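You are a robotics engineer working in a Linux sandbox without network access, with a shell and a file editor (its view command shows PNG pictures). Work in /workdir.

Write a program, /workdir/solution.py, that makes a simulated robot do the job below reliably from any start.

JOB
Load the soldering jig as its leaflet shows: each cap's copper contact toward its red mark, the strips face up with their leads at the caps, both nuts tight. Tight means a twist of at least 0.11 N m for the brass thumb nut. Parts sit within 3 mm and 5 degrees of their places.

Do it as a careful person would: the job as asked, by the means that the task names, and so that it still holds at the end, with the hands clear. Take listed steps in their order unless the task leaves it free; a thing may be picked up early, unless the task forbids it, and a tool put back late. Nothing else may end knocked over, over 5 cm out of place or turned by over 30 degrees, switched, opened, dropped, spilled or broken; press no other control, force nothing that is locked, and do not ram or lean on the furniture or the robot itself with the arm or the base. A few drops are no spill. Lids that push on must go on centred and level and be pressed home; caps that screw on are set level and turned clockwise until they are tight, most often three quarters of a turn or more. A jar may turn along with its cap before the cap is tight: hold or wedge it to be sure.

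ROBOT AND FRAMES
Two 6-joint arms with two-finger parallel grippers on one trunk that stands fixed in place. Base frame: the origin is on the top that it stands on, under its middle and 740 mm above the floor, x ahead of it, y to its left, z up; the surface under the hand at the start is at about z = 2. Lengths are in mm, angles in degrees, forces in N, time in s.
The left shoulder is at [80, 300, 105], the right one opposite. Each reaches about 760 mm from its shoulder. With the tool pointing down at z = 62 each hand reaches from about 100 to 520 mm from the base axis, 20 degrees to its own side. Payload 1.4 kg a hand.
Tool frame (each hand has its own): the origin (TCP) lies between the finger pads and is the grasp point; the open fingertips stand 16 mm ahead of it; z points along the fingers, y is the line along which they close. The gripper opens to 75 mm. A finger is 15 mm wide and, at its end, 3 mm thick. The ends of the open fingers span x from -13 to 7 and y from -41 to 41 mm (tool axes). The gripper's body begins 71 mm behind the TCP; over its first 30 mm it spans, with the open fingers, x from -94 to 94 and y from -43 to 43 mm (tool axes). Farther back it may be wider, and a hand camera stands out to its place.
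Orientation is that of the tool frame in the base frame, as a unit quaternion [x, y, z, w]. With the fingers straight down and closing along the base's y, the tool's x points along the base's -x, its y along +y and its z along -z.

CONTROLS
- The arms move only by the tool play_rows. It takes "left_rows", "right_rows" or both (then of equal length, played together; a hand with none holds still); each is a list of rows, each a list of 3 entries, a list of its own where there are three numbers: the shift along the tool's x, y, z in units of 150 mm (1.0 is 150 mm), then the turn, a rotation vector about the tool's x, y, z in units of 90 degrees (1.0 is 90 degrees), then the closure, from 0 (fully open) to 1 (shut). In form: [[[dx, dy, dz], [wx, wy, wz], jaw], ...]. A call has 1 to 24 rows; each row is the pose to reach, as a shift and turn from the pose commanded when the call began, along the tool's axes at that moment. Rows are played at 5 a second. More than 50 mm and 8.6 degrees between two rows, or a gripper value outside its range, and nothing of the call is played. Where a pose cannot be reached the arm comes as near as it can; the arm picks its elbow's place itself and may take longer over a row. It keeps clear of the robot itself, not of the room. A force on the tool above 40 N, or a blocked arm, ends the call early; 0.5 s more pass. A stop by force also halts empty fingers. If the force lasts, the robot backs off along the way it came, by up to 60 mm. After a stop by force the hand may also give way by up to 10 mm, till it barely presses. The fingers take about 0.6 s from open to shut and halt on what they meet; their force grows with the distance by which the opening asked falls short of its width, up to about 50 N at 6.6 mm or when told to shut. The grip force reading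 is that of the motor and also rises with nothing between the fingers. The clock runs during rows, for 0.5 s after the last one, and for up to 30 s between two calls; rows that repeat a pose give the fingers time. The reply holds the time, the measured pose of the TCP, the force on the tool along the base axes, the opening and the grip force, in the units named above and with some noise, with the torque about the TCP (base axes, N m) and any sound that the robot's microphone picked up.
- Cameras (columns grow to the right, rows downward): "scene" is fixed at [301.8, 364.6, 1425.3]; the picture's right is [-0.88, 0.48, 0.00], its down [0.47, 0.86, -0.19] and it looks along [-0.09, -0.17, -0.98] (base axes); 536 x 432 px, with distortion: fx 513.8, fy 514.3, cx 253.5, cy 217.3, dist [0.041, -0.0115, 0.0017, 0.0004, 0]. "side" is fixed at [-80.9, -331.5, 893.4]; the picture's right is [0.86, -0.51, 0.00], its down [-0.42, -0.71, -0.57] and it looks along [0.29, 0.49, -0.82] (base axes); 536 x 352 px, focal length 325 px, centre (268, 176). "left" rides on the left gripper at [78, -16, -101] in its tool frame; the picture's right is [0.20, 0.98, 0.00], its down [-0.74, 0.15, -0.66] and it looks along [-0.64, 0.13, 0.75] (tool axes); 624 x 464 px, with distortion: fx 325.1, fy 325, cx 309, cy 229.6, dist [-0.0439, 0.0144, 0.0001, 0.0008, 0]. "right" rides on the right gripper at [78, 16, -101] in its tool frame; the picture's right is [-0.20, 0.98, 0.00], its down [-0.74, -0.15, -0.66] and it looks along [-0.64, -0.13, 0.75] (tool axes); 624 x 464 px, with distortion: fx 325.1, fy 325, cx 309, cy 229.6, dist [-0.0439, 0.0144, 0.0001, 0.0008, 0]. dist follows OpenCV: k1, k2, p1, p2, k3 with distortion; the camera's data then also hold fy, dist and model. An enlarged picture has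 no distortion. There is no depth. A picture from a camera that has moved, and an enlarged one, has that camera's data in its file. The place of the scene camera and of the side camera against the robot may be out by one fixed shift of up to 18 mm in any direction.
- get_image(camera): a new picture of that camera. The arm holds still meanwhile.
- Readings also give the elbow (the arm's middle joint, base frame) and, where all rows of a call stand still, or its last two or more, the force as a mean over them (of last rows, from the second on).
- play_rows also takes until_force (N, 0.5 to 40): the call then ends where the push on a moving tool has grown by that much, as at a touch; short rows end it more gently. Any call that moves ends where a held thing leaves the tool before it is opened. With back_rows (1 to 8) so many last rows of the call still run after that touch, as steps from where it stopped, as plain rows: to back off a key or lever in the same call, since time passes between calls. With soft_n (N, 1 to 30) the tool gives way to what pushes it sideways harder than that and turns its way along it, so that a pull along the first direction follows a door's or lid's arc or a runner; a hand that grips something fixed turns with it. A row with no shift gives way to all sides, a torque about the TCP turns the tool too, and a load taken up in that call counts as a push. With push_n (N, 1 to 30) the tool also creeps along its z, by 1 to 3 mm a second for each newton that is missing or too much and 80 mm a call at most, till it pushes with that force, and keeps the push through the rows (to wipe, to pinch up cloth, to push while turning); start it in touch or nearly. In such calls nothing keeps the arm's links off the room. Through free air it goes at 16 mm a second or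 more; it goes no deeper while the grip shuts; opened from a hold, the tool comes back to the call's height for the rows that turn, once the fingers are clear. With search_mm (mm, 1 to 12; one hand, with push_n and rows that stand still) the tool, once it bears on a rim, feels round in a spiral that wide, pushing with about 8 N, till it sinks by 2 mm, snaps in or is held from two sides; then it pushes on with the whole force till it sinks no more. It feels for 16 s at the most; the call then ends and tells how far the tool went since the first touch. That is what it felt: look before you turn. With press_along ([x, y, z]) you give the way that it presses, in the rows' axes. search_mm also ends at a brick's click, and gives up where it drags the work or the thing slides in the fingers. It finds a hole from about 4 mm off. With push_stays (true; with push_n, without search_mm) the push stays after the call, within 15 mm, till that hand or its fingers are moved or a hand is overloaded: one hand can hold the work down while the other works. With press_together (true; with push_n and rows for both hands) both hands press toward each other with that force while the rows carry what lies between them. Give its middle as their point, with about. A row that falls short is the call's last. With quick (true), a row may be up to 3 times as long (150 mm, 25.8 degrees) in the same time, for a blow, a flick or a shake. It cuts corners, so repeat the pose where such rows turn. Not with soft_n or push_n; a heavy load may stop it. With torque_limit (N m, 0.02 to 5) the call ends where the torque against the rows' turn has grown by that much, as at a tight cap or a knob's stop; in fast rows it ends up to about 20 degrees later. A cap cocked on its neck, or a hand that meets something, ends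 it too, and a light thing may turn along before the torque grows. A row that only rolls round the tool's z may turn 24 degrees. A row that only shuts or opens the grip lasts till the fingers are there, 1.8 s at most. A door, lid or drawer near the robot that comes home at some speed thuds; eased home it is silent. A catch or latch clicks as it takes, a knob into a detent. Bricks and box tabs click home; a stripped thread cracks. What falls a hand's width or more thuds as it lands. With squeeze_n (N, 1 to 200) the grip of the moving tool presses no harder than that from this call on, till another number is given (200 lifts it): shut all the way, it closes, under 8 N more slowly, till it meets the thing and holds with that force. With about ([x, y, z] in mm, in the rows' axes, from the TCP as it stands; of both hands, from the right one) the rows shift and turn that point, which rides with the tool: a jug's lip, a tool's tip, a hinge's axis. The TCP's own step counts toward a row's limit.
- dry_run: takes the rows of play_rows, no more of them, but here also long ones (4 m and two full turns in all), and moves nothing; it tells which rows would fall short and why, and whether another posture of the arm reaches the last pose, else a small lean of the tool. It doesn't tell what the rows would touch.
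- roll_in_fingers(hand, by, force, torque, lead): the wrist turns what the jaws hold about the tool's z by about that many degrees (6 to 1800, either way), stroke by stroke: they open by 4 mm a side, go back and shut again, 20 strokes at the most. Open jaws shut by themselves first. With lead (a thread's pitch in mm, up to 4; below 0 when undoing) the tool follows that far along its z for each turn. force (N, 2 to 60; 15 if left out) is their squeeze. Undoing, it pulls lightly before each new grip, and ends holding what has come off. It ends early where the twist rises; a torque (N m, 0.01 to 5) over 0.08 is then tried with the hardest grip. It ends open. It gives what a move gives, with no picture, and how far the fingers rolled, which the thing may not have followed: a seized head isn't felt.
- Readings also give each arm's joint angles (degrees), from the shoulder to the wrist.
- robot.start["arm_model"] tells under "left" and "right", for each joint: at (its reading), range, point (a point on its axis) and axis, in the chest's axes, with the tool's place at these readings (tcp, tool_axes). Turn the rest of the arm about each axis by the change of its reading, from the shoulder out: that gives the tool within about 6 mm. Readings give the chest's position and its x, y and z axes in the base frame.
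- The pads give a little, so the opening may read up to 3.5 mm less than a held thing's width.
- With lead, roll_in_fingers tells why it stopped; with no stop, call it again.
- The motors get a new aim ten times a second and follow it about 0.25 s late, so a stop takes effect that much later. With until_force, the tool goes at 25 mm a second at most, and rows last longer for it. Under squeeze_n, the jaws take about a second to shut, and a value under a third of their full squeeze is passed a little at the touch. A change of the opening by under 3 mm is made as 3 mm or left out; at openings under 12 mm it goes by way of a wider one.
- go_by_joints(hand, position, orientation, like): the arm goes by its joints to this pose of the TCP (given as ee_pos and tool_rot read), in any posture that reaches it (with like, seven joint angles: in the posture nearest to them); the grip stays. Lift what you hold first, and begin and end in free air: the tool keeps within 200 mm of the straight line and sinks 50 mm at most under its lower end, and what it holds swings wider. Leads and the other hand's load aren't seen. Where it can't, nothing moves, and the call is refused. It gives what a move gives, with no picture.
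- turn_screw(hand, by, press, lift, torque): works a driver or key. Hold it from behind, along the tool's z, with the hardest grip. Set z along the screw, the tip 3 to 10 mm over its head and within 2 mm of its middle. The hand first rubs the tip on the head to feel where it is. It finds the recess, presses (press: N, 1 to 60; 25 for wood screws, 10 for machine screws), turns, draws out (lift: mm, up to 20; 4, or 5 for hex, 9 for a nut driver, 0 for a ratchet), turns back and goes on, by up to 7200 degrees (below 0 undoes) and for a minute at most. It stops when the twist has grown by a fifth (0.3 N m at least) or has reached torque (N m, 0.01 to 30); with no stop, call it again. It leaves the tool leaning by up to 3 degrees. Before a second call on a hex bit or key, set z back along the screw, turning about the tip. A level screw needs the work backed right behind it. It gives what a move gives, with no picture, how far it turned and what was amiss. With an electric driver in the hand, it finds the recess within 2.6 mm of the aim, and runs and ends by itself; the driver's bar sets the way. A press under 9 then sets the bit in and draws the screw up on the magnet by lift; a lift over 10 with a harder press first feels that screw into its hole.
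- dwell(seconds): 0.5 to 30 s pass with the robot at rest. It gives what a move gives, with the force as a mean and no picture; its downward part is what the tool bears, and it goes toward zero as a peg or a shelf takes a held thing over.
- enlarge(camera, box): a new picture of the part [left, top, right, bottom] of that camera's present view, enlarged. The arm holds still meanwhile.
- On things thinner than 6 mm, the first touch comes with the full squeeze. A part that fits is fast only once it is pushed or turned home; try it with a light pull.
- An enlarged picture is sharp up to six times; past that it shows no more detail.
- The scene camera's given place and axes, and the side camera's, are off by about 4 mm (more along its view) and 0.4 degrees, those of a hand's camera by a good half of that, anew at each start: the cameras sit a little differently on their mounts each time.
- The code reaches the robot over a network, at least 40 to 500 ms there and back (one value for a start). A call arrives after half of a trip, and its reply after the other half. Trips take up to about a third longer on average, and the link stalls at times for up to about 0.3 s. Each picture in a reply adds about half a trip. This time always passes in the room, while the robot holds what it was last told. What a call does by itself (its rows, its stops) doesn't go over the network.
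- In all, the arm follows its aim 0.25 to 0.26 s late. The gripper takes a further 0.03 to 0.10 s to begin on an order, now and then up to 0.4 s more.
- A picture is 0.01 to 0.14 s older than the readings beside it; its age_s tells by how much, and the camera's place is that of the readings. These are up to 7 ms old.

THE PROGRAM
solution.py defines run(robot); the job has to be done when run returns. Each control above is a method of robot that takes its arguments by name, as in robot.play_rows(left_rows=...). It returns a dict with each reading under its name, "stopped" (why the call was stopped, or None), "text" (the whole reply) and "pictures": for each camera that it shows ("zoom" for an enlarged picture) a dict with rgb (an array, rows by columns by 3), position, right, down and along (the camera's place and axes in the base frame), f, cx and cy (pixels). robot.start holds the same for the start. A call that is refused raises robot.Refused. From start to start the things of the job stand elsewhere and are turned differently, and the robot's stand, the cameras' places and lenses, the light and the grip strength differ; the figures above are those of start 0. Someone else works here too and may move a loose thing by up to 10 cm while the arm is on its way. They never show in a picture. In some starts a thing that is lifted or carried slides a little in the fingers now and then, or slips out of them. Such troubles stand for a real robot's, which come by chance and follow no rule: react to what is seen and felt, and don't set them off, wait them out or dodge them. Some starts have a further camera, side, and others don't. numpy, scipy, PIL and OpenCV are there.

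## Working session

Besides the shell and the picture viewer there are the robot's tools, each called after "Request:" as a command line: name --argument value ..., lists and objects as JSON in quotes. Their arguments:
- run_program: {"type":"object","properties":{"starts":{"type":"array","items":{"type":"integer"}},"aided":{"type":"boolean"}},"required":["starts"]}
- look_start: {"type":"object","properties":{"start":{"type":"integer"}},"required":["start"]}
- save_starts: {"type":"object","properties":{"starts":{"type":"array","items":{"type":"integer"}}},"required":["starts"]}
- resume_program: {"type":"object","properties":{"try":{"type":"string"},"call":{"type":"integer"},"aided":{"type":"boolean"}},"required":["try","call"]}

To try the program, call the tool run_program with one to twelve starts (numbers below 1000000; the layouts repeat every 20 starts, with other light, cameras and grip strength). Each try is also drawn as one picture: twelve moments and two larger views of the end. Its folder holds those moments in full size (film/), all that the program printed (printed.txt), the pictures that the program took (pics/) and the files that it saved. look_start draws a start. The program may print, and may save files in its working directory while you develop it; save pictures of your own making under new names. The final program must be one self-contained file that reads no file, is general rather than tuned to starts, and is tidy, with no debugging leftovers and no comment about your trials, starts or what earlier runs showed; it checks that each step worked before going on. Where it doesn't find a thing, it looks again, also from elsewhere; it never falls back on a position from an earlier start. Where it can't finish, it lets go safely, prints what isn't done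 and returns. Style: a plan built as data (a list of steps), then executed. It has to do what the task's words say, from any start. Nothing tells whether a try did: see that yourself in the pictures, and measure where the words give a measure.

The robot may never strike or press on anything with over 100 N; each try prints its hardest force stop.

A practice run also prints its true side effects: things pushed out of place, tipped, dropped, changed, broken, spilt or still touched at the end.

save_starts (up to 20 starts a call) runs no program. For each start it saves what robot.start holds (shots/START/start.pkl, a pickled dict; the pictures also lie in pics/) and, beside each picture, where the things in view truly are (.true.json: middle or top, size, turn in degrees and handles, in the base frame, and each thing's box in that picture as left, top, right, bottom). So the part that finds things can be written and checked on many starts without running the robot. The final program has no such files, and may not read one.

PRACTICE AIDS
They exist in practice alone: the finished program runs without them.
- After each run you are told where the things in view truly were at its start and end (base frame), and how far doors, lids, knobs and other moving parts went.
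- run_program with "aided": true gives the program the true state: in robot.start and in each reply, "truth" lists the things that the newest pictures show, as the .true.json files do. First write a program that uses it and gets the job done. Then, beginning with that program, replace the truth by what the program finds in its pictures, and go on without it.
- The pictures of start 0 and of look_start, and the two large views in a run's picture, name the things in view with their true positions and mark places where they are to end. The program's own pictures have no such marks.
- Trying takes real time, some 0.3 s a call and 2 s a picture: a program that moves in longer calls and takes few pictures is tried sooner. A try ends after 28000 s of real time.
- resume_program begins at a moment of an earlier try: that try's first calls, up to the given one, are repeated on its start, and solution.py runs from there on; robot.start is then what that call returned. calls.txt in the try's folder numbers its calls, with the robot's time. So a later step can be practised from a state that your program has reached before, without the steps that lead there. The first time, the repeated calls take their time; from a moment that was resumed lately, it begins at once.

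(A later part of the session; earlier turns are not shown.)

```bash
cd /workdir && cat src/3_vision.py; cat dev/st.py dev/sub.py
```

```text
# ------------------------------------------------------------------------------ vision

NEAR, FAR = (10, 6, 4, 2), (24, 18, 13, 9, 6, 4, 2)     # pixels to look for an edge, round by round


def colour_evidence(log, colour):
    """From 0 where the colour surely is not to 1 where it is; shade counts less than hue."""
    change = log - LOG_COLOURS[colour].astype(np.float32)
    light = change.mean(-1)
    return np.exp(-(((change - light[..., None]) ** 2).sum(-1) / .25 ** 2 + (light / .45) ** 2) / 2)


class Picture:
    """An image with its camera's pose; `hidden` marks the pixels that the gripper covers."""

    def __init__(self, data):
        self.rgb = np.asarray(data["rgb"])
        self.pose = np.eye(4)
        axes = np.column_stack([data["right"], data["down"], data["along"]])
        self.pose[:3, :3] = Rotation.from_matrix(axes).as_matrix()
        self.pose[:3, 3] = data["position"]
        self.focal = np.array([data["f"], data.get("fy", data["f"])])
        self.middle = np.array([data["cx"], data["cy"]])
        self.dist = data.get("dist", np.zeros(5))
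        self.size = np.array(self.rgb.shape[1::-1])
        self.hidden = np.zeros(self.rgb.shape[:2], np.uint8)
        self.log = np.log(cv2.GaussianBlur(self.rgb.astype(np.float32), (0, 0), .6) + 12)
        coarse = self.log[::4, ::4]
        red, green, blue = coarse.transpose(2, 0, 1)
        mat = coarse[(green > red + .12) & (green > blue + .03)]
        self.cast = np.float32(np.median(mat, 0) - LOG_COLOURS["mat"] if len(mat) > 100 else 0)

    @property
    def eye(self):
        return self.pose[:3, 3]

    def depth(self, points):
        return (points - self.eye) @ self.pose[:3, 2]

    def project(self, points):
        d = (points - self.eye) @ self.pose[:3, :3]
        x, y = (d[..., i] / np.maximum(d[..., 2], 1e-3) for i in (0, 1))
        k1, k2, p1, p2, k3 = self.dist
        r = np.minimum(x * x + y * y, 2.5)
        g = 1 + r * (k1 + r * (k2 + r * k3))
        return self.middle + self.focal * np.stack(
            [x * g + 2 * p1 * x * y + p2 * (r + 2 * x * x),
             y * g + p1 * (r + 2 * y * y) + 2 * p2 * x * y], -1)

    def shows(self, points):
        uv = self.project(points)
        inside = ((uv > 3) & (uv < self.size - 4)).all(-1) & (self.depth(points) > 20)
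        u, v = uv[inside].astype(int).T
        inside[inside] = self.hidden[v, u] == 0
        return inside

    def cover(self, cloud):
        """Hide what lies behind these balls (x, y, z, radius)."""
        radii = (cloud[:, 3] + 8) * self.focal[0] / self.depth(cloud[:, :3])
        for (u, v), radius in zip(self.project(cloud[:, :3]), radii):
            cv2.circle(self.hidden, (int(u), int(v)), int(radius), 1, -1)

    def cover_unchanged(self, before):
        """Hide what looks the same as in an earlier picture of the same view."""
        change = cv2.GaussianBlur(self.log - before.log, (0, 0), 2)
        self.hidden = (abs(change - np.median(change, (0, 1))).max(2) < .05).astype(np.uint8)

    def box_around(self, points):
        """A box to enlarge, in the picture's own proportions, that holds these points."""
        uv = self.project(np.asarray(points, float))
        half = self.size / 2 * np.clip((np.ptp(uv, axis=0) / self.size).max(), 1 / 6, 1)
        middle = np.clip((uv.min(0) + uv.max(0)) / 2, half, self.size - half)
        return [int(v) for v in (*(middle - half), *(middle + half))]

    def sample(self, image, uv):
        uv = uv.astype(np.float32)
        return cv2.remap(image, uv[..., 0], uv[..., 1], cv2.INTER_LINEAR,
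                         borderMode=cv2.BORDER_REPLICATE)

    def colours(self, points):
        """Logarithms of the colours at these points, freed of the picture's cast."""
        return self.sample(self.log, self.project(points)[None])[0] - self.cast


def ray_hits(solid, eye, rays):
    """How far along each ray the solid is met (infinity for a miss)."""
    def slab(i, low, high):
        step = np.where(abs(rays[:, i]) < 1e-9, 1e-9, rays[:, i])
        a, b = (low - eye[i]) / step, (high - eye[i]) / step
        return np.minimum(a, b), np.maximum(a, b)

    def tube(x, y, radius):
        e = eye[:2] - (x, y)
        a, b = (rays[:, :2] ** 2).sum(1) + 1e-12, rays[:, :2] @ e
        root = np.sqrt(np.maximum(b * b - a * (e @ e - radius ** 2), 0))
        return (-b - root) / a, (-b + root) / a

    spans = [slab(2, *solid.z)]
    if solid.radius:
        spans.append(tube(*solid.centre, solid.radius))
    else:
        spans += [slab(i, *span(solid.half[i], solid.centre[i])) for i in (0, 1)]
    near, far = np.max([s[0] for s in spans], 0), np.min([s[1] for s in spans], 0)
    for hole in solid.holes:
        a, b = tube(*hole)
        near = np.where((a < near) & (near < b), b, near)
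    return np.where((near < far) & (near > 0), near, np.inf)


def first_hits(bodies, eye, rays):
    """Index and distance of the first solid on each ray; the last index is the ground."""
    reach = [ray_hits(solid, apply(inv(T), eye), rays @ T[:3, :3])
             for solids, T in bodies for solid in solids] + [np.full(len(rays), 1e6)]
    return np.argmin(reach, 0), np.min(reach, 0)


def levels(bodies, points, side=1):
    """Heights at which the upright lines through the points meet bodies, from above or below."""
    eye = np.array([*points[:, :2].mean(0), side * 1e5])
    return (1 - first_hits(bodies, eye, points * (1, 1, 0) - eye)[1]) * eye[2]


def outline(solid, eye, step):
    """Points on the solid's outline as seen from the eye, with their outward normals."""
    points, normals = [], []
    if not solid.radius:
        for n in np.array([(1, 0), (0, 1), (-1, 0), (0, -1)]):
            along = n[::-1] * solid.half
            t = np.linspace(-1, 1, max(2, int(2 * norm(along) / step)) + 2)[1:-1, None]
            points.append(solid.centre + n * solid.half + t * along)
            normals.append(np.tile(n, (len(t), 1)))
    rims = [(*solid.centre, solid.radius, 1)] if solid.radius else []
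    for x, y, radius, sign in rims + [(*hole, -1) for hole in solid.holes]:
        a = np.linspace(0, 2 * np.pi, max(10, int(6.3 * radius / step)), endpoint=False)
        ring = np.column_stack([np.cos(a), np.sin(a)])
        points.append((x, y) + radius * ring)
        normals.append(sign * ring)
    points, normals = np.vstack(points), np.vstack(normals)
    facing = ((eye[:2] - points) * normals).sum(1) > 0
    levels = np.where(facing == (eye[2] > solid.z[0]), *solid.z)
    return np.c_[points, levels], np.c_[normals, np.zeros(len(points))]


@dataclass
class Edges:
    """Edge points of a model in one picture and the changes of colour expected across them."""
    points: np.ndarray      # in the model's frame
    uv: np.ndarray
    normals: np.ndarray     # in the picture, pointing outward
    changes: np.ndarray     # one alternative for each of the looks


def visible_edges(picture, solids, T, others=(), pixels=4):
    eye = apply(inv(T), picture.eye)
    step = pixels * norm(eye) / picture.focal[0]
    parts = [(i, *outline(s, eye, step)) for i, s in enumerate(solids) if s.sharp]
    owner = np.concatenate([np.full(len(p), i) for i, p, _ in parts])
    points, normals = (np.vstack([part[k] for part in parts]) for k in (1, 2))
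    shown = picture.shows(apply(T, points))
    owner, points, normals = owner[shown], points[shown], normals[shown]

    world, rays = apply(T, points), apply(T, points) - picture.eye
    tangents = np.cross((0, 0, 1), normals) @ T[:3, :3].T
    outward = unit(np.cross(rays, tangents))
    outward *= np.sign((outward * (normals @ T[:3, :3].T)).sum(1))[:, None]
    uv, depth = picture.project(world), picture.depth(world)
    across = unit(picture.project(world + .1 * tangents) - uv)[:, ::-1] * (1, -1)
    across *= np.sign((across * (picture.project(world + .1 * outward) - uv)).sum(1))[:, None]

    bodies = [(solids, T), *others]
    aside = outward * (1.5 * depth / picture.focal[0])[:, None]
    index, reach = first_hits(bodies, picture.eye, np.vstack([rays - aside, rays + aside]))
    inner, outer = np.split(index, 2)
    names = [s.colour for body, _ in bodies for s in body]
    tints = np.array([[look[name] for name in names + ["ground"]] for look in LOOKS])
    changes = (tints[:, outer] - tints[:, inner]).transpose(1, 0, 2)
    good = ((inner == owner) & (norm(changes[:, 0], axis=1) > .1)
            & (np.split(reach, 2)[1] > 1 - 4 / depth))
    return Edges(points[good], uv[good], across[good], unit(changes[good]))


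def match_edges(picture, edges, reach):
    """Offset in pixels from each edge point to the edge in the image, and whether one is there."""
    steps = np.arange(-reach - 2, reach + 2.1, .5)
    line = edges.uv[:, None] + steps[:, None] * edges.normals[:, None]
    beside = (edges.normals[:, ::-1] * (1, -1))[:, None]
    profile = sum(picture.sample(picture.log, line + k * beside) for k in (-1.5, 0, 1.5)) / 3
    change = profile[:, 6:] - profile[:, :-6]
    strength = np.einsum("nsc,nkc->nsk", change, edges.changes).max(2)
    peak = strength > .55 * (norm(change, axis=2) + .03)
    peak[:, [0, -1]] = False
    peak[:, 1:-1] &= (strength[:, 1:-1] >= strength[:, :-2]) & (strength[:, 1:-1] > strength[:, 2:])
    score = peak * np.minimum(strength, .35 + .3 * strength) * np.exp(-.6 * (steps[3:-3] / reach) ** 2)
    rows, best = np.arange(len(score)), score.argmax(1).clip(1, score.shape[1] - 2)
    found = (score[rows, best] > 0) & (strength[rows, best] > .12)

    window = np.exp(profile[rows[:, None], best[:, None] + np.arange(-1, 8)])
    rise = window[:, -1] - window[:, 0]
    share = ((window - window[:, :1]) * rise[:, None]).sum((1, 2)) / ((rise ** 2).sum(1) + 1e-6)
    return steps[best + 3] + np.clip(2.25 - share / 2, -1, 1), found


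@dataclass
class Fit:
    pose: np.ndarray
    matched: int = 0        # edge points that were found, and those that were not
    missed: int = 1

    @property
    def share(self):
        return self.matched / (self.matched + self.missed)

    def score(self):
        return self.matched - self.missed

    def good(self, share=.5, count=25):
        return self.share >= share and self.matched >= count


def fit_edges(pictures, edges_of, start, guess, pivot, spread, reaches):
    """The pose near `guess` that lays a model's edges on those in the pictures.

    It is tied to `start` by `spread`, the likely shifts and turns in the axes of `pivot`.
    """
    spread, carried = np.asarray(spread, float), inv(pivot) @ start
    change = inv(pivot) @ guess @ inv(carried)
    x = np.r_[change[:3, 3], turn_of(change)]

    def moved(x):
        return pivot @ pose(x[:3], x[3:]) @ carried

    for reach in reaches:
        pairs, expected = [], 0
        for picture in pictures:
            edges = edges_of(picture, moved(x))
            if len(edges.uv):
                offset, found = match_edges(picture, edges, reach)
                target = edges.uv + offset[:, None] * edges.normals
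                pairs.append((picture, edges.points[found], target[found], edges.normals[found]))
                expected += len(found)
        if not pairs:
            return Fit(start)

        def misses(x):
            return np.concatenate([((p.project(apply(moved(x), X)) - target) * n).sum(1)
                                   for p, X, target, n in pairs])

        for i in range(4):
            r = misses(x)
            J = np.column_stack([(misses(x + 1e-3 * e) - r) / 1e-3 for e in np.eye(6)])
            w = 1 / (1 + (r / max(.5, reach / (3 + 1.5 * i))) ** 2) ** 2
            x = x - np.linalg.solve(J.T @ (J * w[:, None]) + np.diag(spread ** -2),
                                    J.T @ (w * r) + x / spread ** 2)
    scale = np.concatenate([p.focal[0] / p.depth(apply(start, X)) for p, X, _, _ in pairs])
    matched = int((abs(misses(x)) < np.maximum(1.2, .35 * scale)).sum())
    return Fit(moved(x), matched, expected - matched)


def slide_edges(picture, edges_of, poses, reach):
    """The best of the given poses, and the same shifted by up to `reach` px to fit the picture."""
    smooth = cv2.GaussianBlur(picture.log, (0, 0), 1.3)
    stride = 1 if reach < 16 else 2
    slopes = np.dstack([cv2.copyMakeBorder(cv2.Sobel(smooth, -1, *d) / 8, *[reach] * 4, 0)
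                        for d in ((1, 0), (0, 1))])
    best, choice = -np.inf, (poses[0], poses[0])
    for T in poses:
        edges = edges_of(picture, T)
        if not len(edges.uv):
            continue
        weights = np.einsum("nd,nkc->ndck", edges.normals, edges.changes).reshape(-1, 6, 2)
        votes = sum(
            (slopes[v:v + 2 * reach + 1:stride, u:u + 2 * reach + 1:stride] @ w).max(2).clip(-.02, .06)
            for (u, v), w in zip(edges.uv.round().astype(int), weights.astype(np.float32)))
        if votes.max() > best:
            shift = np.array(np.unravel_index(votes.argmax(), votes.shape))[::-1] * stride - reach
            depth = picture.depth(apply(T, edges.points)).mean()
            best, choice = votes.max(), (T, pose(picture.pose[:3, :2] @ (shift * depth / picture.focal)) @ T)
    return choice


def locate(pictures, solids, start, spread, others=(), search=0, turns=(0,), pivot=None,
           reaches=(5, 3, 2)):
    """Fit a model, first looking `search` mm and the given turns around `start`."""
    def edges_of(picture, T, pixels=4):
        return visible_edges(picture, solids, T, others, pixels)

    first_start = start  #DBG
    guess, pivot = start, start if pivot is None else pivot
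    if search:
        first = pictures[0]
        reach = int(search * first.focal[0] / norm(first.eye - start[:3, 3])) + 2
        start, guess = slide_edges(first, lambda p, T: edges_of(p, T, 7),
                                   [pivot @ flat(yaw=a) @ inv(pivot) @ start for a in turns], reach)
    fit = fit_edges(pictures, edges_of, start, guess, pivot, spread, reaches)
    dev_fit(pictures, edges_of, fit, solids, dict(start=first_start, spread=spread, others=others, search=search, turns=turns, pivot=pivot, reaches=reaches))  #DBG
    return fit


def best_lane(pictures, solids, fit, spread, others, pivot=None):
    """A row of holes also fits one hole off, so try the neighbouring places too."""
    fits = [locate(pictures, solids, fit.pose @ flat(y=y), spread, others, pivot=pivot, reaches=NEAR)
            for y in (-LANE_PITCH, 0, LANE_PITCH)]
    return max([fit, *(other for other in fits if other.matched > fit.matched / 2)], key=Fit.score)


class TopView:
    """Pictures laid onto a level plane, with the mat's colour as the reference for the rest."""

    def __init__(self, pictures, frame, corners, height, cell):
        self.frame, self.cell, self.corner = frame, cell, np.array(corners)[:, 0]
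        x, y = np.meshgrid(*(np.arange(*ends, cell) for ends in corners))
        points = apply(frame, np.dstack([x, y, np.full(x.shape, height)]))
        self.log = np.zeros((*x.shape, 3), np.float32)
        self.known = np.zeros(x.shape, bool)
        for picture in pictures:
            shown = picture.shows(points) & ~self.known
            self.log[shown] = (picture.sample(picture.log, picture.project(points)) - picture.cast)[shown]
            self.known |= shown

    def evidence(self, colour):
        return colour_evidence(self.log, colour) * self.known

    def find(self, solids, colours, turns, count):
        """The best (score, pose) where the model's colours show inside and not around it."""
        radius = int((max(norm(np.abs(s.centre) + s.half) + s.radius for s in solids) + 10) / self.cell)
        axis = self.cell * np.arange(-radius, radius + 1)
        index, _ = first_hits([(solids, np.eye(4))], 1e5 * UP, grid(axis, axis, [-1e5]))
        names = np.array([s.colour for s in solids] + [""])[index].reshape(len(axis), -1).T
        ring = cv2.getStructuringElement(cv2.MORPH_ELLIPSE, (2 * round(7 / self.cell) + 1,) * 2)
        layers = []
        for colour in colours:
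            inside = (names == colour).astype(np.float32)
            around = cv2.dilate(inside, ring) - inside
            layers.append((self.evidence(colour), inside / inside.sum() - around / around.sum()))
        best, yaws = np.full(self.known.shape, -1.), np.zeros(self.known.shape)
        for yaw in turns:
            turn = cv2.getRotationMatrix2D((radius, radius), -float(yaw), 1)
            score = np.mean([cv2.filter2D(image, -1, cv2.warpAffine(mask, turn, mask.shape), borderType=0)
                             for image, mask in layers], 0)
            yaws[score > best] = yaw
            best = np.maximum(best, score)
        found = []
        for _ in range(count):
            row, col = np.unravel_index(best.argmax(), best.shape)
            place = flat(*self.corner + self.cell * np.array([col, row]), 0, yaws[row, col])
            found.append((best[row, col], self.frame @ place))
            size = footprint(solids) / self.cell + 4
            body = cv2.boxPoints(((float(col), float(row)), size, yaws[row, col]))
            cv2.fillConvexPoly(best, body.round().astype(np.int32), -1)
        return found


exec(open('dev/load.py').read())
def state(run,n=None):
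    d=f'/workdir/runs/{run}'
    class R: pass
    r=R(); r.start=pickle.load(open(d+'/log.pkl','rb'))[0][2]
    f=sorted(glob.glob(d+'/state_*.pkl'))[-1] if n is None else d+'/state_%03d.pkl'%n
    return load_state(open(f,'rb').read(),r)
def logof(run): return pickle.load(open(f'/workdir/runs/{run}'+'/log.pkl','rb'))
class F:
    """A saved fit."""
    def __init__(s,f):
        ps,s.args,s.pose,s.share=pickle.load(open(f,'rb')); s.f=f; s.name=f[:-4].split('/')[-1].split('_',3)[-1]; ex=s.args.pop('extra',[]); s.solids=globals()[s.name]+[Solid(**d) for d in ex] if ex else globals()[s.name]; s.pics=[]; s.n=int(f.split('/')[-1].split('_')[1])
        s.args['others']=[(globals()[n],T) for n,T in s.args['others']]
        for d in ps:
            p=Picture.__new__(Picture); p.__dict__.update(d); p.rgb=cv2.imdecode(d['rgb'],1); p.hidden=cv2.imdecode(d['hidden'],0)
            p.log=np.log(cv2.GaussianBlur(p.rgb.astype(np.float32),(0,0),.6)+12); s.pics.append(p)
    def refit(s,solids=None,pics=None,**k): return locate(pics or s.pics,solids or s.solids,**dict(s.args,**k))
    def show(s,T=None,solids=None,sc=1.5): return [overlay(p,lambda p,T:visible_edges(p,solids or s.solids,T,s.args['others']),Fit(s.pose if T is None else T),sc) for p in s.pics]
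def fits(run,kind='',lo=0,hi=1e9): return [F(f) for f in sorted(glob.glob(f'/workdir/runs/{run}/fit_*{kind}.pkl'),key=lambda f:int(f.split('/')[-1].split('_')[2])) if lo<=int(f.split('/')[-1].split('_')[1])<=hi]
def unpack(d):
    p=Picture.__new__(Picture); p.__dict__.update(d); p.rgb=cv2.imdecode(d['rgb'],1); p.hidden=cv2.imdecode(d['hidden'],0)
    p.log=np.log(cv2.GaussianBlur(p.rgb.astype(np.float32),(0,0),.6)+12); return p
def saved_pic(f):
    d=json.load(open(f[:-3]+'json')); d['rgb']=cv2.imread(f)[...,::-1].copy(); return Picture(d)
def sub(f,*pairs):
    s=open('/workdir/src/'+f).read()
    for a,b in zip(pairs[::2],pairs[1::2]):
        assert a in s,a
        s=s.replace(a,b)
    open('/workdir/src/'+f,'w').write(s)

def cut(f,a,b,new):
    s=open('/workdir/src/'+f).read(); i=s.index(a); j=s.index(b,i) if b else len(s)
    open('/workdir/src/'+f,'w').write(s[:i]+new+s[j:])
```

```bash
cd /workdir && grep -h " leaflet \[" runs/0[3-5]*/notes.txt | awk '{print $NF}' | sort -n | awk '{a[NR]=$1} END{print NR, a[1],a[2],a[3],a[4],a[int(NR/2)],a[NR]}'; grep -h "leaflet" runs/053_start108/notes.txt | head; sed -n 1,140p src/6_plan.py; cat dev/hooks.py | head -80
```

```text
73 0.67 0.77 0.78 0.78 0.84 0.91
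[12   16] leaflet [281. -12.] -0.04 0.83
# ---------------------------------------------------------------------------- planning

DETOUR_COST = 6             # of putting a part down for a new grip
DRAWN_BACK = flat(z=-60)    # a hand before it takes a part over, or after it has given one
SCREW_OPENING = 44


def beyond(a, b):
    """The signed distance from a corner, given how far a point lies beyond either of its sides."""
    return np.hypot(a.clip(0), b.clip(0)) + np.maximum(a, b).clip(max=0)


class Room:
    """Solids to keep clear of."""

    def __init__(self, bodies):
        solids = [(s, T @ flat(*s.centre, np.mean(s.z))) for solids, T in bodies for s in solids]
        self.frames = np.array([T for _, T in solids])
        self.halves = np.array([(*s.half, np.ptp(s.z) / 2) for s, _ in solids])
        self.radii = np.array([s.radius for s, _ in solids])
        extents = self.halves + np.outer(self.radii, (1, 1, 0))
        self.tops = self.frames[:, 2, 3] + (abs(self.frames[:, 2, :3]) * extents).sum(1)

    def gap(self, cloud):
        """The least distance from balls (x, y, z, radius) to any solid or to the table."""
        near = self.tops > cloud[:, 2].min() - 30
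        rows = inv(self.frames[near])[:, :3].transpose(1, 2, 0)
        along, across, level = abs(cloud[:, :3] @ rows[:, :3] + rows[:, 3:]) - self.halves[near].T[:, None]
        distance = beyond(beyond(along, across) - self.radii[near], level)
        return (np.minimum(distance.min(1), cloud[:, 2] - MAT_TOP) - cloud[:, 3]).min()


def skin(sections, spacing, radius):
    """Balls over the sides of a body that is given by the corners of its cross-sections."""
    balls = []
    for near, far in zip(sections, sections[1:]):
        step = spacing(near[0, 2])
        for corners in np.linspace(near, far, int(abs(far[0, 2] - near[0, 2]) / step) + 2):
            for i, j in ((0, 1), (1, 3), (3, 2), (2, 0)):
                count = int(norm(corners[i] - corners[j]) / step) + 1
                balls += [(*p, radius(p[2])) for p in np.linspace(corners[i], corners[j], count, False)]
    return balls


@functools.cache
def hand_cloud(opening):
    """The hand as balls; the farther from the fingertips, the more room they ask for."""
    camera = [(78, y, -117, 32) for y in (-16, 16)] + [(40, 0, -140, 25)]
    return np.array(camera + [
        ball for sections in (*gripper_corners(opening), section_corners(WRIST))
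        for ball in skin(sections, lambda z: 6 + min(-z, 80) / 4, lambda z: np.interp(-z, (15, 85), (0, 7)))])


@functools.cache
def part_cloud(kind):
    corners = kind.corners(10 if kind.family is STRIPS else 0).reshape(4, 2, 3).transpose(1, 0, 2)
    return np.array(skin(corners, lambda z: 14, lambda z: 0))


def placed(T, cloud):
    return np.c_[apply(T, cloud[:, :3]), cloud[:, 3]]


def arm_cloud(arm, joints, opening, load=None):
    """The hand, the forearm and a load (kind, pose in the hand) as balls in the world."""
    hand, frames = arm.calibration.hand(joints), link_frames(arm.side, joints)
    elbow, wrist, roll = (frames[i][:3, 3] for i in (2, 3, 4))
    links = np.vstack([np.linspace(elbow, wrist, 6)[2:], [roll]])
    clouds = [placed(hand, hand_cloud(opening)), np.c_[links, np.full(len(links), 55)]]
    if load:
        clouds.append(placed(hand @ load[1], part_cloud(load[0])))
    return np.vstack(clouds)


def strain(arm, hand, opening, room, above=24):
    """A cost that grows as the hand nears the arm's limits or other things, there and above."""
    joints = [arm.calibration.joints(raised(hand, height)) for height in (0, above)]
    margin = min(map(joint_margin, joints))
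    if margin < 2:
        return np.inf
    gap = min(room.gap(arm_cloud(arm, q, opening)) for q in joints)
    return np.inf if gap < .2 else max(0, 12 - margin) / 4 + max(0, 3 - gap)


def tipped(kind, goal, lead, angle, back=0, above=0):
    """A part at its seat with the edge toward `lead` lowest, just clear of the floor."""
    rise = footprint(kind.solids)[1] / 2 * math.sin(math.radians(angle)) + .3
    turned = pose(goal[:3, 3] - back * lead + (rise + above) * UP, angle * np.cross(UP, lead))
    return turned @ flat(yaw=yaw_of(goal))


def best_tip(arm, kind, goal, grip, room):
    """The cost, lead and angle of the easiest way to tip a part toward one of the fingers."""
    across = unit((goal @ grip.hand)[:3, 1] * (1, 1, 0))
    return min(((strain(arm, tipped(kind, goal, lead, kind.tip * share, 1.8) @ grip.hand, grip.width, room, 8)
                 + 6 * (1 - share), lead, kind.tip * share)
                for lead in (across, -across) for share in (.3, .6, 1)), key=lambda way: way[0])


@dataclass
class Move:
    """One carry of a part."""
    cost: float
    part: Part = None
    arm: Arm = None
    grip: Grip = None
    origin: np.ndarray = None
    goal: np.ndarray = None
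    seat: int = None            # none if the part is only put down for a new grip
    hold: np.ndarray = None     # the part's pose in the hand, while it is held

    def hand_at(self, T):
        return T @ inv(self.hold)

    def check_grip(self):
        if not self.grip.holds(self.arm):
            raise Trouble(f"the fingers do not hold the {self.part.kind.name}")


def best_handover(bench, arms, giver, kind, grip):
    """The cost and the pose in the air at which an upturned part changes hands, and the second carry."""
    receiver, room, ways = next(arm for arm in arms if arm is not giver), bench.room(), []
    meetings = [pose((x, 0, 250), (-90 * SIDES[giver.side], 0, 0)) @ flat(yaw=spin)
                for x in (260, 330) for spin in range(0, 360, 30)]
    spots = [bench.jig @ T for T in kind.spots if bench.is_free(kind.becomes, bench.jig @ T)]
    for catch in kind.catches:
        taking = pose(kind.height * UP, (0, 180, 0)) @ catch.hand
        costs = [sum(strain(giver, T @ grip.hand @ back, grip.opening, room, 0)
                     + strain(receiver, T @ taking @ back, catch.opening, room, 0)
                     for back in (np.eye(4), DRAWN_BACK)) for T in meetings]
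        meeting = meetings[np.argmin(costs)]
        for spot in (raised(T, max(0, 2 - catch.hand[2, 3])) for T in spots):
            cost = catch.cost + min(costs) + strain(receiver, spot @ catch.hand, catch.opening, room)
            onward = Move(cost, None, receiver, catch, meeting @ taking @ inv(catch.hand), spot)
            ways.append((cost, meeting, onward))
    return min(ways, key=lambda way: way[0], default=(np.inf, None, None))


def best_move(bench, arms, kind, failures, in_the_way=()):
    """The cheapest carry of a part to its seat, or the first of two by way of a resting spot.
np.set_printoptions(precision=2, suppress=True, linewidth=170)
import pickle, time, os
DEV = dict(level=1, n=0, fits=True, robot=None, t0=time.time(), out='.')
def note(*a, level=1):
    if level <= DEV['level']:
        r = DEV['robot']
        a = [('[%d %4.0f]' % (r.n, time.time() - DEV['t0']) if r else ''), *[round(float(x), 2) if isinstance(x, float) else x for x in a]]
        if r:
            with open('notes.txt', 'a') as f: print(*a, file=f)
        if not r or level == 0: print(*a, flush=True)
def overlay(picture, edges_of, fit, s=1.5):
    gain = min(2., 110 / picture.rgb.mean())
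    im = cv2.resize(np.clip(picture.rgb * gain, 0, 255).astype(np.uint8), None, fx=s, fy=s, interpolation=cv2.INTER_CUBIC)
    e = edges_of(picture, fit.pose)
    if len(e.uv):
        o, f = match_edges(picture, e, 2)
        for uv, ok in zip(e.uv, f & (abs(o) < 1.2)):
            cv2.circle(im, tuple(((uv + .5) * s - .5).round().astype(int)), 1, (0, 255, 0) if ok else (255, 0, 255), -1)
    return im
def name_of(solids): return 'JIG' if solids[0] is JIG[0] else next((k for k, v in globals().items() if v is solids and k.isupper()), 'X')
def dev_fit(pictures, edges_of, fit, solids, args):
    DEV['last'] = (pictures, edges_of, fit)
    if DEV['fits']:
        DEV['n'] += 1
        ps = [dict({k: v for k, v in p.__dict__.items() if k not in ('rgb', 'log', 'hidden')}, rgb=cv2.imencode('.jpg', p.rgb, [1, 97])[1], hidden=cv2.imencode('.png', p.hidden)[1]) for p in pictures]
        args = dict(args, others=[(name_of(o), T) for o, T in args['others']], extra=[s.__dict__ for s in solids[len(JIG):]] if solids[0] is JIG[0] else [])
        pickle.dump((ps, args, fit.pose, fit.share), open('fit_%03d_%03d_%s.pkl' % (DEV['robot'].n, DEV['n'], name_of(solids)), 'wb'))
class Rec:
    """Counts calls and keeps the replies."""
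    def __init__(s, robot, keep=True):
        s.r, s.start, s.Refused, s.n, s.keep = robot, robot.start, robot.Refused, 0, keep
        s.log = [('start', {}, robot.start)]; DEV['robot'] = s
    def __getattr__(s, name):
        def f(**k):
            r = getattr(s.r, name)(**k); s.n += 1
            s.log.append((name, k, r if s.keep else {a: b for a, b in r.items() if a != 'pictures'}))
            return r
        return f
    def save(s): pickle.dump(s.log, open('log.pkl', 'wb')); pickle.dump(TRACE, open('trace.pkl', 'wb'))
import io, base64, zlib, traceback
def _named():
    d = {}
    for i, k in enumerate((*KINDS, NUTS_ON_RIM, UPTURNED_NUTS, UPTURNED_CAPS, UPTURNED_PLATES, UPTURNED_STRIPS)):
        d['kind', i] = k
        for j, g in enumerate((*k.grips, *k.catches)): d['grip', i, j] = g
    for c in (Worker, Bench, Arm, Calibration, Part, Picture, Move): d['class', c.__name__] = c
    return d
def dump_state(w):
    ids = {id(v): k for k, v in _named().items()}; ids[id(w.robot)] = ('robot',)
    class P(pickle.Pickler):
        def persistent_id(s, o): return ids.get(id(o))
    keep = [a.reply for a in w.arms]; ov = w.bench.overview
    for a in w.arms: a.reply = {k: v for k, v in a.reply.items() if k != 'pictures'}
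    w.bench.overview = None
    small = None if ov is None else {k: v for k, v in ov.__dict__.items() if k not in ('rgb', 'log', 'hidden')}
    ft = w.bench.earlier_tiles; w.bench.earlier_tiles = ft and [pack(p) for p in ft]
    f = io.BytesIO(); P(f).dump((w, small)); w.bench.overview = ov; w.bench.earlier_tiles = ft
    for a, r in zip(w.arms, keep): a.reply = r
    return f.getvalue()
def load_state(data, robot):
    named = _named(); named['robot',] = robot
    class U(pickle.Unpickler):
        def persistent_load(s, k): return named[k]
    w, small = U(io.BytesIO(data)).load()
    ft = getattr(w.bench, "earlier_tiles", None) or w.bench.__dict__.pop("first_tiles", None); w.bench.berth = BERTH; w.bench.earlier_tiles = ft and [unpack(d) for d in ft]
    for a in w.arms:
        if not hasattr(a, 'target'): a.target = a.joints; a.bias = np.zeros(6)
        a.idle = 0.
    if small: w.bench.overview = Picture.__new__(Picture); w.bench.overview.__dict__.update(small, hidden=np.zeros(small["size"][::-1], np.uint8))
    return w
def checkpoint(w, tag=''):
    n = w.robot.n
    open('state_%03d.pkl' % n, 'wb').write(dump_state(w)); note('== checkpoint', n, tag)
STATE = []
def resumed(R):
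    if not STATE: return None
    ws = [(n, load_state(zlib.decompress(base64.b64decode(b)), R)) for n, b in STATE]
    now = R.dwell(seconds=.5)['time']
    n, w = min(ws, key=lambda nw: abs(max(a.reply['time'] for a in nw[1].arms) - now + 2)); R.n = n + 1
    return w
```

```bash
cd /workdir && cat src/1_geom.py src/2_shapes.py; cat dev/full.py; ls dev
```

```text
"""Load the soldering jig: caps, keeper plate, strips, pressure bar and nuts.

The scene camera gives the layout. Each arm calibrates itself on the jig with its own
camera, and every part is measured again before it is taken, while it is held and after
it is let go. Lengths are in mm, angles in degrees, poses are 4 x 4 matrices.
"""
import contextlib
import functools
import itertools
import math
from dataclasses import dataclass, replace

import cv2
import numpy as np
from numpy.linalg import inv, norm
from scipy.optimize import least_squares
from scipy.spatial.transform import Rotation


class Trouble(Exception):
    """A step did not go as planned."""


class NoWay(Trouble):
    """A move was not begun, since nothing leads there safely."""


class Stopped(Trouble):
    """The robot ended a move early."""


# ---------------------------------------------------------------------------- geometry

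UP = np.array([0., 0, 1])


def pose(shift=(0, 0, 0), turn=(0, 0, 0)):
    T = np.eye(4)
    T[:3, :3] = cv2.Rodrigues(np.radians(np.asarray(turn, float)))[0]
    T[:3, 3] = shift
    return T


def flat(x=0, y=0, z=0, yaw=0):
    return pose((x, y, z), (0, 0, yaw))


def raised(T, height):
    return flat(z=height) @ T


def turn_of(T):
    return np.degrees(Rotation.from_matrix(T[:3, :3]).as_rotvec())


def yaw_of(T):
    return math.degrees(math.atan2(T[1, 0], T[0, 0]))


def tilt_of(T):
    return math.degrees(math.acos(min(1, T[2, 2])))


def levelled(T):
    return flat(*T[:3, 3], yaw_of(T))


def apply(T, points):
    return np.asarray(points, float) @ T[:3, :3].T + T[:3, 3]


def unit(v):
    return v / (norm(v, axis=-1, keepdims=True) + 1e-9)


def grid(xs, ys, zs):
    return np.array(list(itertools.product(xs, ys, zs)), float)


def rings(*radii):
    return np.array([(r * math.cos(a), r * math.sin(a), 0) for r in radii for a in np.arange(0, 6.2, .26)])


def hand_pose(tip, yaw=0, pitch=0, lean=0):
    """Fingers down, camera toward -x before the yaw; a positive pitch lowers the camera."""
    return (flat(*tip, yaw) @ pose(turn=(0, -pitch, 0)) @ pose(turn=(lean, 0, 0))
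            @ np.diag([-1., 1, -1, 1]))


# ------------------------------------------------------------------------------ shapes

COLOURS = dict(
    mat=(58, 85, 65), table=(135, 120, 115), wood=(144, 102, 61), rail=(80, 45, 34),
    red=(155, 35, 29), black=(39, 35, 34), steel=(160, 135, 132), blue=(36, 68, 135),
    copper=(115, 62, 48), navy=(22, 44, 92), white=(195, 180, 178), led=(190, 170, 80),
    yellow=(180, 125, 32), brass=(170, 105, 42), knurl=(55, 62, 18), hole=(35, 28, 12),
    paper=(190, 180, 170), dim_brass=(95, 58, 20), backing=(110, 50, 36))
LOG_COLOURS = {name: np.log(np.array(rgb) + 12.) for name, rgb in COLOURS.items()}
# Things lie on the mat or on the table, and brass mirrors either the light or the gripper.
LOOKS = (dict(LOG_COLOURS, ground=LOG_COLOURS["mat"]),
         dict(LOG_COLOURS, ground=LOG_COLOURS["table"], brass=LOG_COLOURS["dim_brass"]))


@dataclass
class Solid:
    """An upright box (half sizes) or cylinder (radius), perhaps with round holes."""
    colour: str
    centre: tuple
    half: tuple
    radius: float
    z: tuple
    holes: tuple = ()
    sharp: bool = True      # whether its outline is good for measuring

    def shifted(self, shift):
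        return replace(self, centre=self.centre + shift[:2], z=self.z + shift[2])

    def upturned(self, height):
        """The solid after half a turn about y that keeps a model of this height in its place."""
        return replace(self, centre=np.multiply(self.centre, (-1, 1)), z=height - np.flip(self.z),
                       holes=[(-x, y, radius) for x, y, radius in self.holes])

    def padded(self, margin):
        return replace(self, radius=self.radius + margin, z=np.add(self.z, span(margin)))


def box(colour, x, y, z, **more):
    return Solid(colour, (sum(x) / 2, sum(y) / 2), (abs(x[1] - x[0]) / 2, abs(y[1] - y[0]) / 2),
                 0, z, **more)


def disc(colour, x, y, radius, z, **more):
    return Solid(colour, (x, y), (0, 0), radius, z, **more)


def span(half, middle=0):
    return middle - half, middle + half


def footprint(solids):
    """Length and width of a model's main body."""
    return 2 * (np.array(solids[0].half) + solids[0].radius)


# The jig's origin is on the table under its middle pocket; the red marks are toward -x.
LANE_PITCH = 52
LANES = [LANE_PITCH * i for i in (2, 1, 0, -1, -2)]
MAT_TOP, BOARD_TOP, RACK_TOP, RAIL_TOP, PIN_TOP, STUD_TOP = 2, 14, 24, 25, 33, 57.7
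BAR_TOP, THREAD_TOP, THREAD_LEAD = 40.6, 46.2, 1.
PIN_Y, STUD_X, STUD_Y = 138, 54, 135
TEETH = np.reshape([124.1, *(y + s * 5.5 for y in LANES for s in (1, -1)), -124.1], (-1, 2))
JIG = [
    box("wood", (-39.8, 201.5), span(159.8), (MAT_TOP, BOARD_TOP)),
    box("rail", (-29.2, 25), span(150), (BOARD_TOP, 16.4), holes=[(0, y, 21.35) for y in LANES]),
    box("rail", (25, 63.8), span(146), (BOARD_TOP, RAIL_TOP)),
    box("rail", (164.2, 185.8), span(132), (BOARD_TOP, RAIL_TOP)),
    box("black", (28.4, 29.6), span(124.1), (RAIL_TOP, 27.7)),
    box("black", (180.4, 183.9), span(124.1), (RAIL_TOP, 27.7)),
    box("paper", (189, 199), span(100), (BOARD_TOP, 14.1), sharp=False),
    *(box("black", x, y, (RAIL_TOP, 27)) for x in ((29.6, 40), (168, 180.4)) for y in TEETH),
    *(box("red", (-37.1, -31.1), span(5, y), (BOARD_TOP, 14.1)) for y in LANES),
    *(disc("steel", 0, s * PIN_Y, 2.5, (16.4, PIN_TOP), sharp=False) for s in (1, -1)),
    *(disc("steel", STUD_X, s * STUD_Y, 3, (RAIL_TOP, STUD_TOP), sharp=False) for s in (1, -1))]

# Each part has its origin in its underside and, in its seat, the axes of the jig.
CAP = [
    disc("blue", 0, 0, 20.9, (0, 1.7)),
    disc("blue", 0, 0, 19.9, (1.7, 3.5)),
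    box("navy", span(6.3), span(13), (1.7, 12.25), sharp=False),
    box("blue", span(6.3), span(13), (12.25, 12.3)),
    disc("navy", 0, 0, 17.8, (3.5, 3.55), sharp=False),
    box("copper", (-14.5, -9.6), span(6.1), (3.9, 4.2)),
    box("steel", (13.8, 14.5), (-8.2, .7), (4, 4.3)),
    *(box("copper", (s * .1, s * 3), (-s * 9.35, -s * 13.3), (12.3, 12.35)) for s in (1, -1))]
PLATE = [
    box("steel", (-36, 22), span(148), (0, 1.5),
        holes=[(0, y, 17.35) for y in LANES] + [(0, s * PIN_Y, 3.55) for s in (1, -1)]),
    box("black", (-34.2, -24.2), span(29.6), (1.5, 21.5))]
UPTURNED_CAP = [s.upturned(12.3) for s in CAP[:3]]
UPTURNED_PLATE = [s.upturned(21.5) for s in PLATE]
STRIP = [
    box("white", span(75), span(5.32), (1.55, 1.6)),
    *(disc("led", x, 0, 1.3, (2.2, 2.3)) for x in (-30, -8, 14, 36, 58)),
    box("red", (-100, -76), (-8, -5), (3, 4), sharp=False),
    box("black", (-100, -76), (5, 8), (3, 4), sharp=False)]
UPTURNED_STRIP = [replace(STRIP[0], colour="backing")]
BAR = [
    box("yellow", span(7), span(147), (0, 14)),
    *(disc("hole", 0, s * STUD_Y, 3.6, (14, 14.05)) for s in (1, -1))]
NUT = [
    disc("knurl", 0, 0, 12.7, (0, 12.9), sharp=False),
    disc("brass", 0, 0, 12.6, (12.9, 13)),
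    disc("hole", 0, 0, 3.2, (13, 13.05))]
HELD_NUT = [disc("hole", 0, 0, 12.8, (4, 12.6))]      # its top mirrors the gripper
UPTURNED_NUT = [*(s.shifted(-4 * UP) for s in NUT[:2]), NUT[2]]
# On its rim a nut has its collar toward x. The wheel is its true shape, the boxes a rough one.
NUT_ON_RIM = [box("knurl", span(4.5), span(12.7), (0, 22)), box("brass", span(4.5), span(11), (22, 26))]
WHEEL = [disc("brass", 0, 0, 12.6, span(4.4)),
         *(disc("knurl", 0, 0, 12.7, span(.05, z)) for z in span(4.45))]
WHEEL_ON_RIM = pose(12.7 * UP, (0, 90, 0))
RACK = [
    box("wood", (-64, 57), span(80), (MAT_TOP, 8)),
    *(box("wood", span(4, x), span(76), (8, RACK_TOP)) for x in (-51, 45))]

# The leaflet stands like a tent; its origin is the middle of its front foot.
LEAFLET_WIDTH, LEAFLET_DEPTH, LEAFLET_HEIGHT, LEAFLET_RIDGE = 420, 193, 265, 135
LEAFLET, LEAFLET_CORE = (
    [box("paper", (LEAFLET_RIDGE * i / 12 - margin, LEAFLET_DEPTH + margin),
         span(LEAFLET_WIDTH / 2 + margin + 2), (0, LEAFLET_HEIGHT * (i + 1) / 12 + margin - 3))
     for i in range(12)] for margin in (8, -15))
# Keep-out zones: the robot's own post and feet, and all that stands beyond the jig's mat.
ROBOT = [disc("black", 0, 0, 50, (0, 900)), *(disc("black", 60, s * 300, 55, (0, 170)) for s in (1, -1))]
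NEIGHBOURS = [
    box("black", (195, 500), (483, 900), (0, 102)),
    box("black", (-15, 500), (-500, -900), (0, 40)),
    box("black", (10, 500), (-680, -900), (0, 170)),
    box("black", (240, 500), (-490, -900), (0, 275)),
    box("black", (470, 600), span(900), (0, 900))]


def run(robot):
    R = Rec(robot, False); DEV['level'] = 2
    try:
        w = resumed(R) or Worker(R)
        for i, (name, step, *arguments) in enumerate(PLAN):
            if i < getattr(w, 'step', int(w.bench.jig is not None)): continue
            w.step = i; note('#', name)
            if 'truth' in robot.start and i: DEV['aided'] = w.bench.jig[:3, 3] - (50 * round((w.bench.jig[0, 3] - 205.5) / 50) + 205.5, min((-10, 40, 90, 140, 190), key=lambda y: abs(y - w.bench.jig[1, 3])), 0)
            step(w, *arguments)
            w.step = i + 1; checkpoint(w, name)
        note('ALL DONE', level=0)
    except Exception: note(traceback.format_exc(), level=0)
    finally: R.save()
ba.py
base.py
cal0.py
drops.py
e1.py
e2.py
e3.py
e4.py
e5.py
fake.py
fit0.py
full.py
hooks.py
jig0.py
l6.py
load.py
messy.py
mkstate.py
mont.py
plantest.py
pv.py
roll.py
sdrop.py
st.py
strips.py
sub.py
sumup.py
track.py
vis0.py
x1.py
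x2.py
x3.py
x4.py
x5.py
x6.py
x7.py
```

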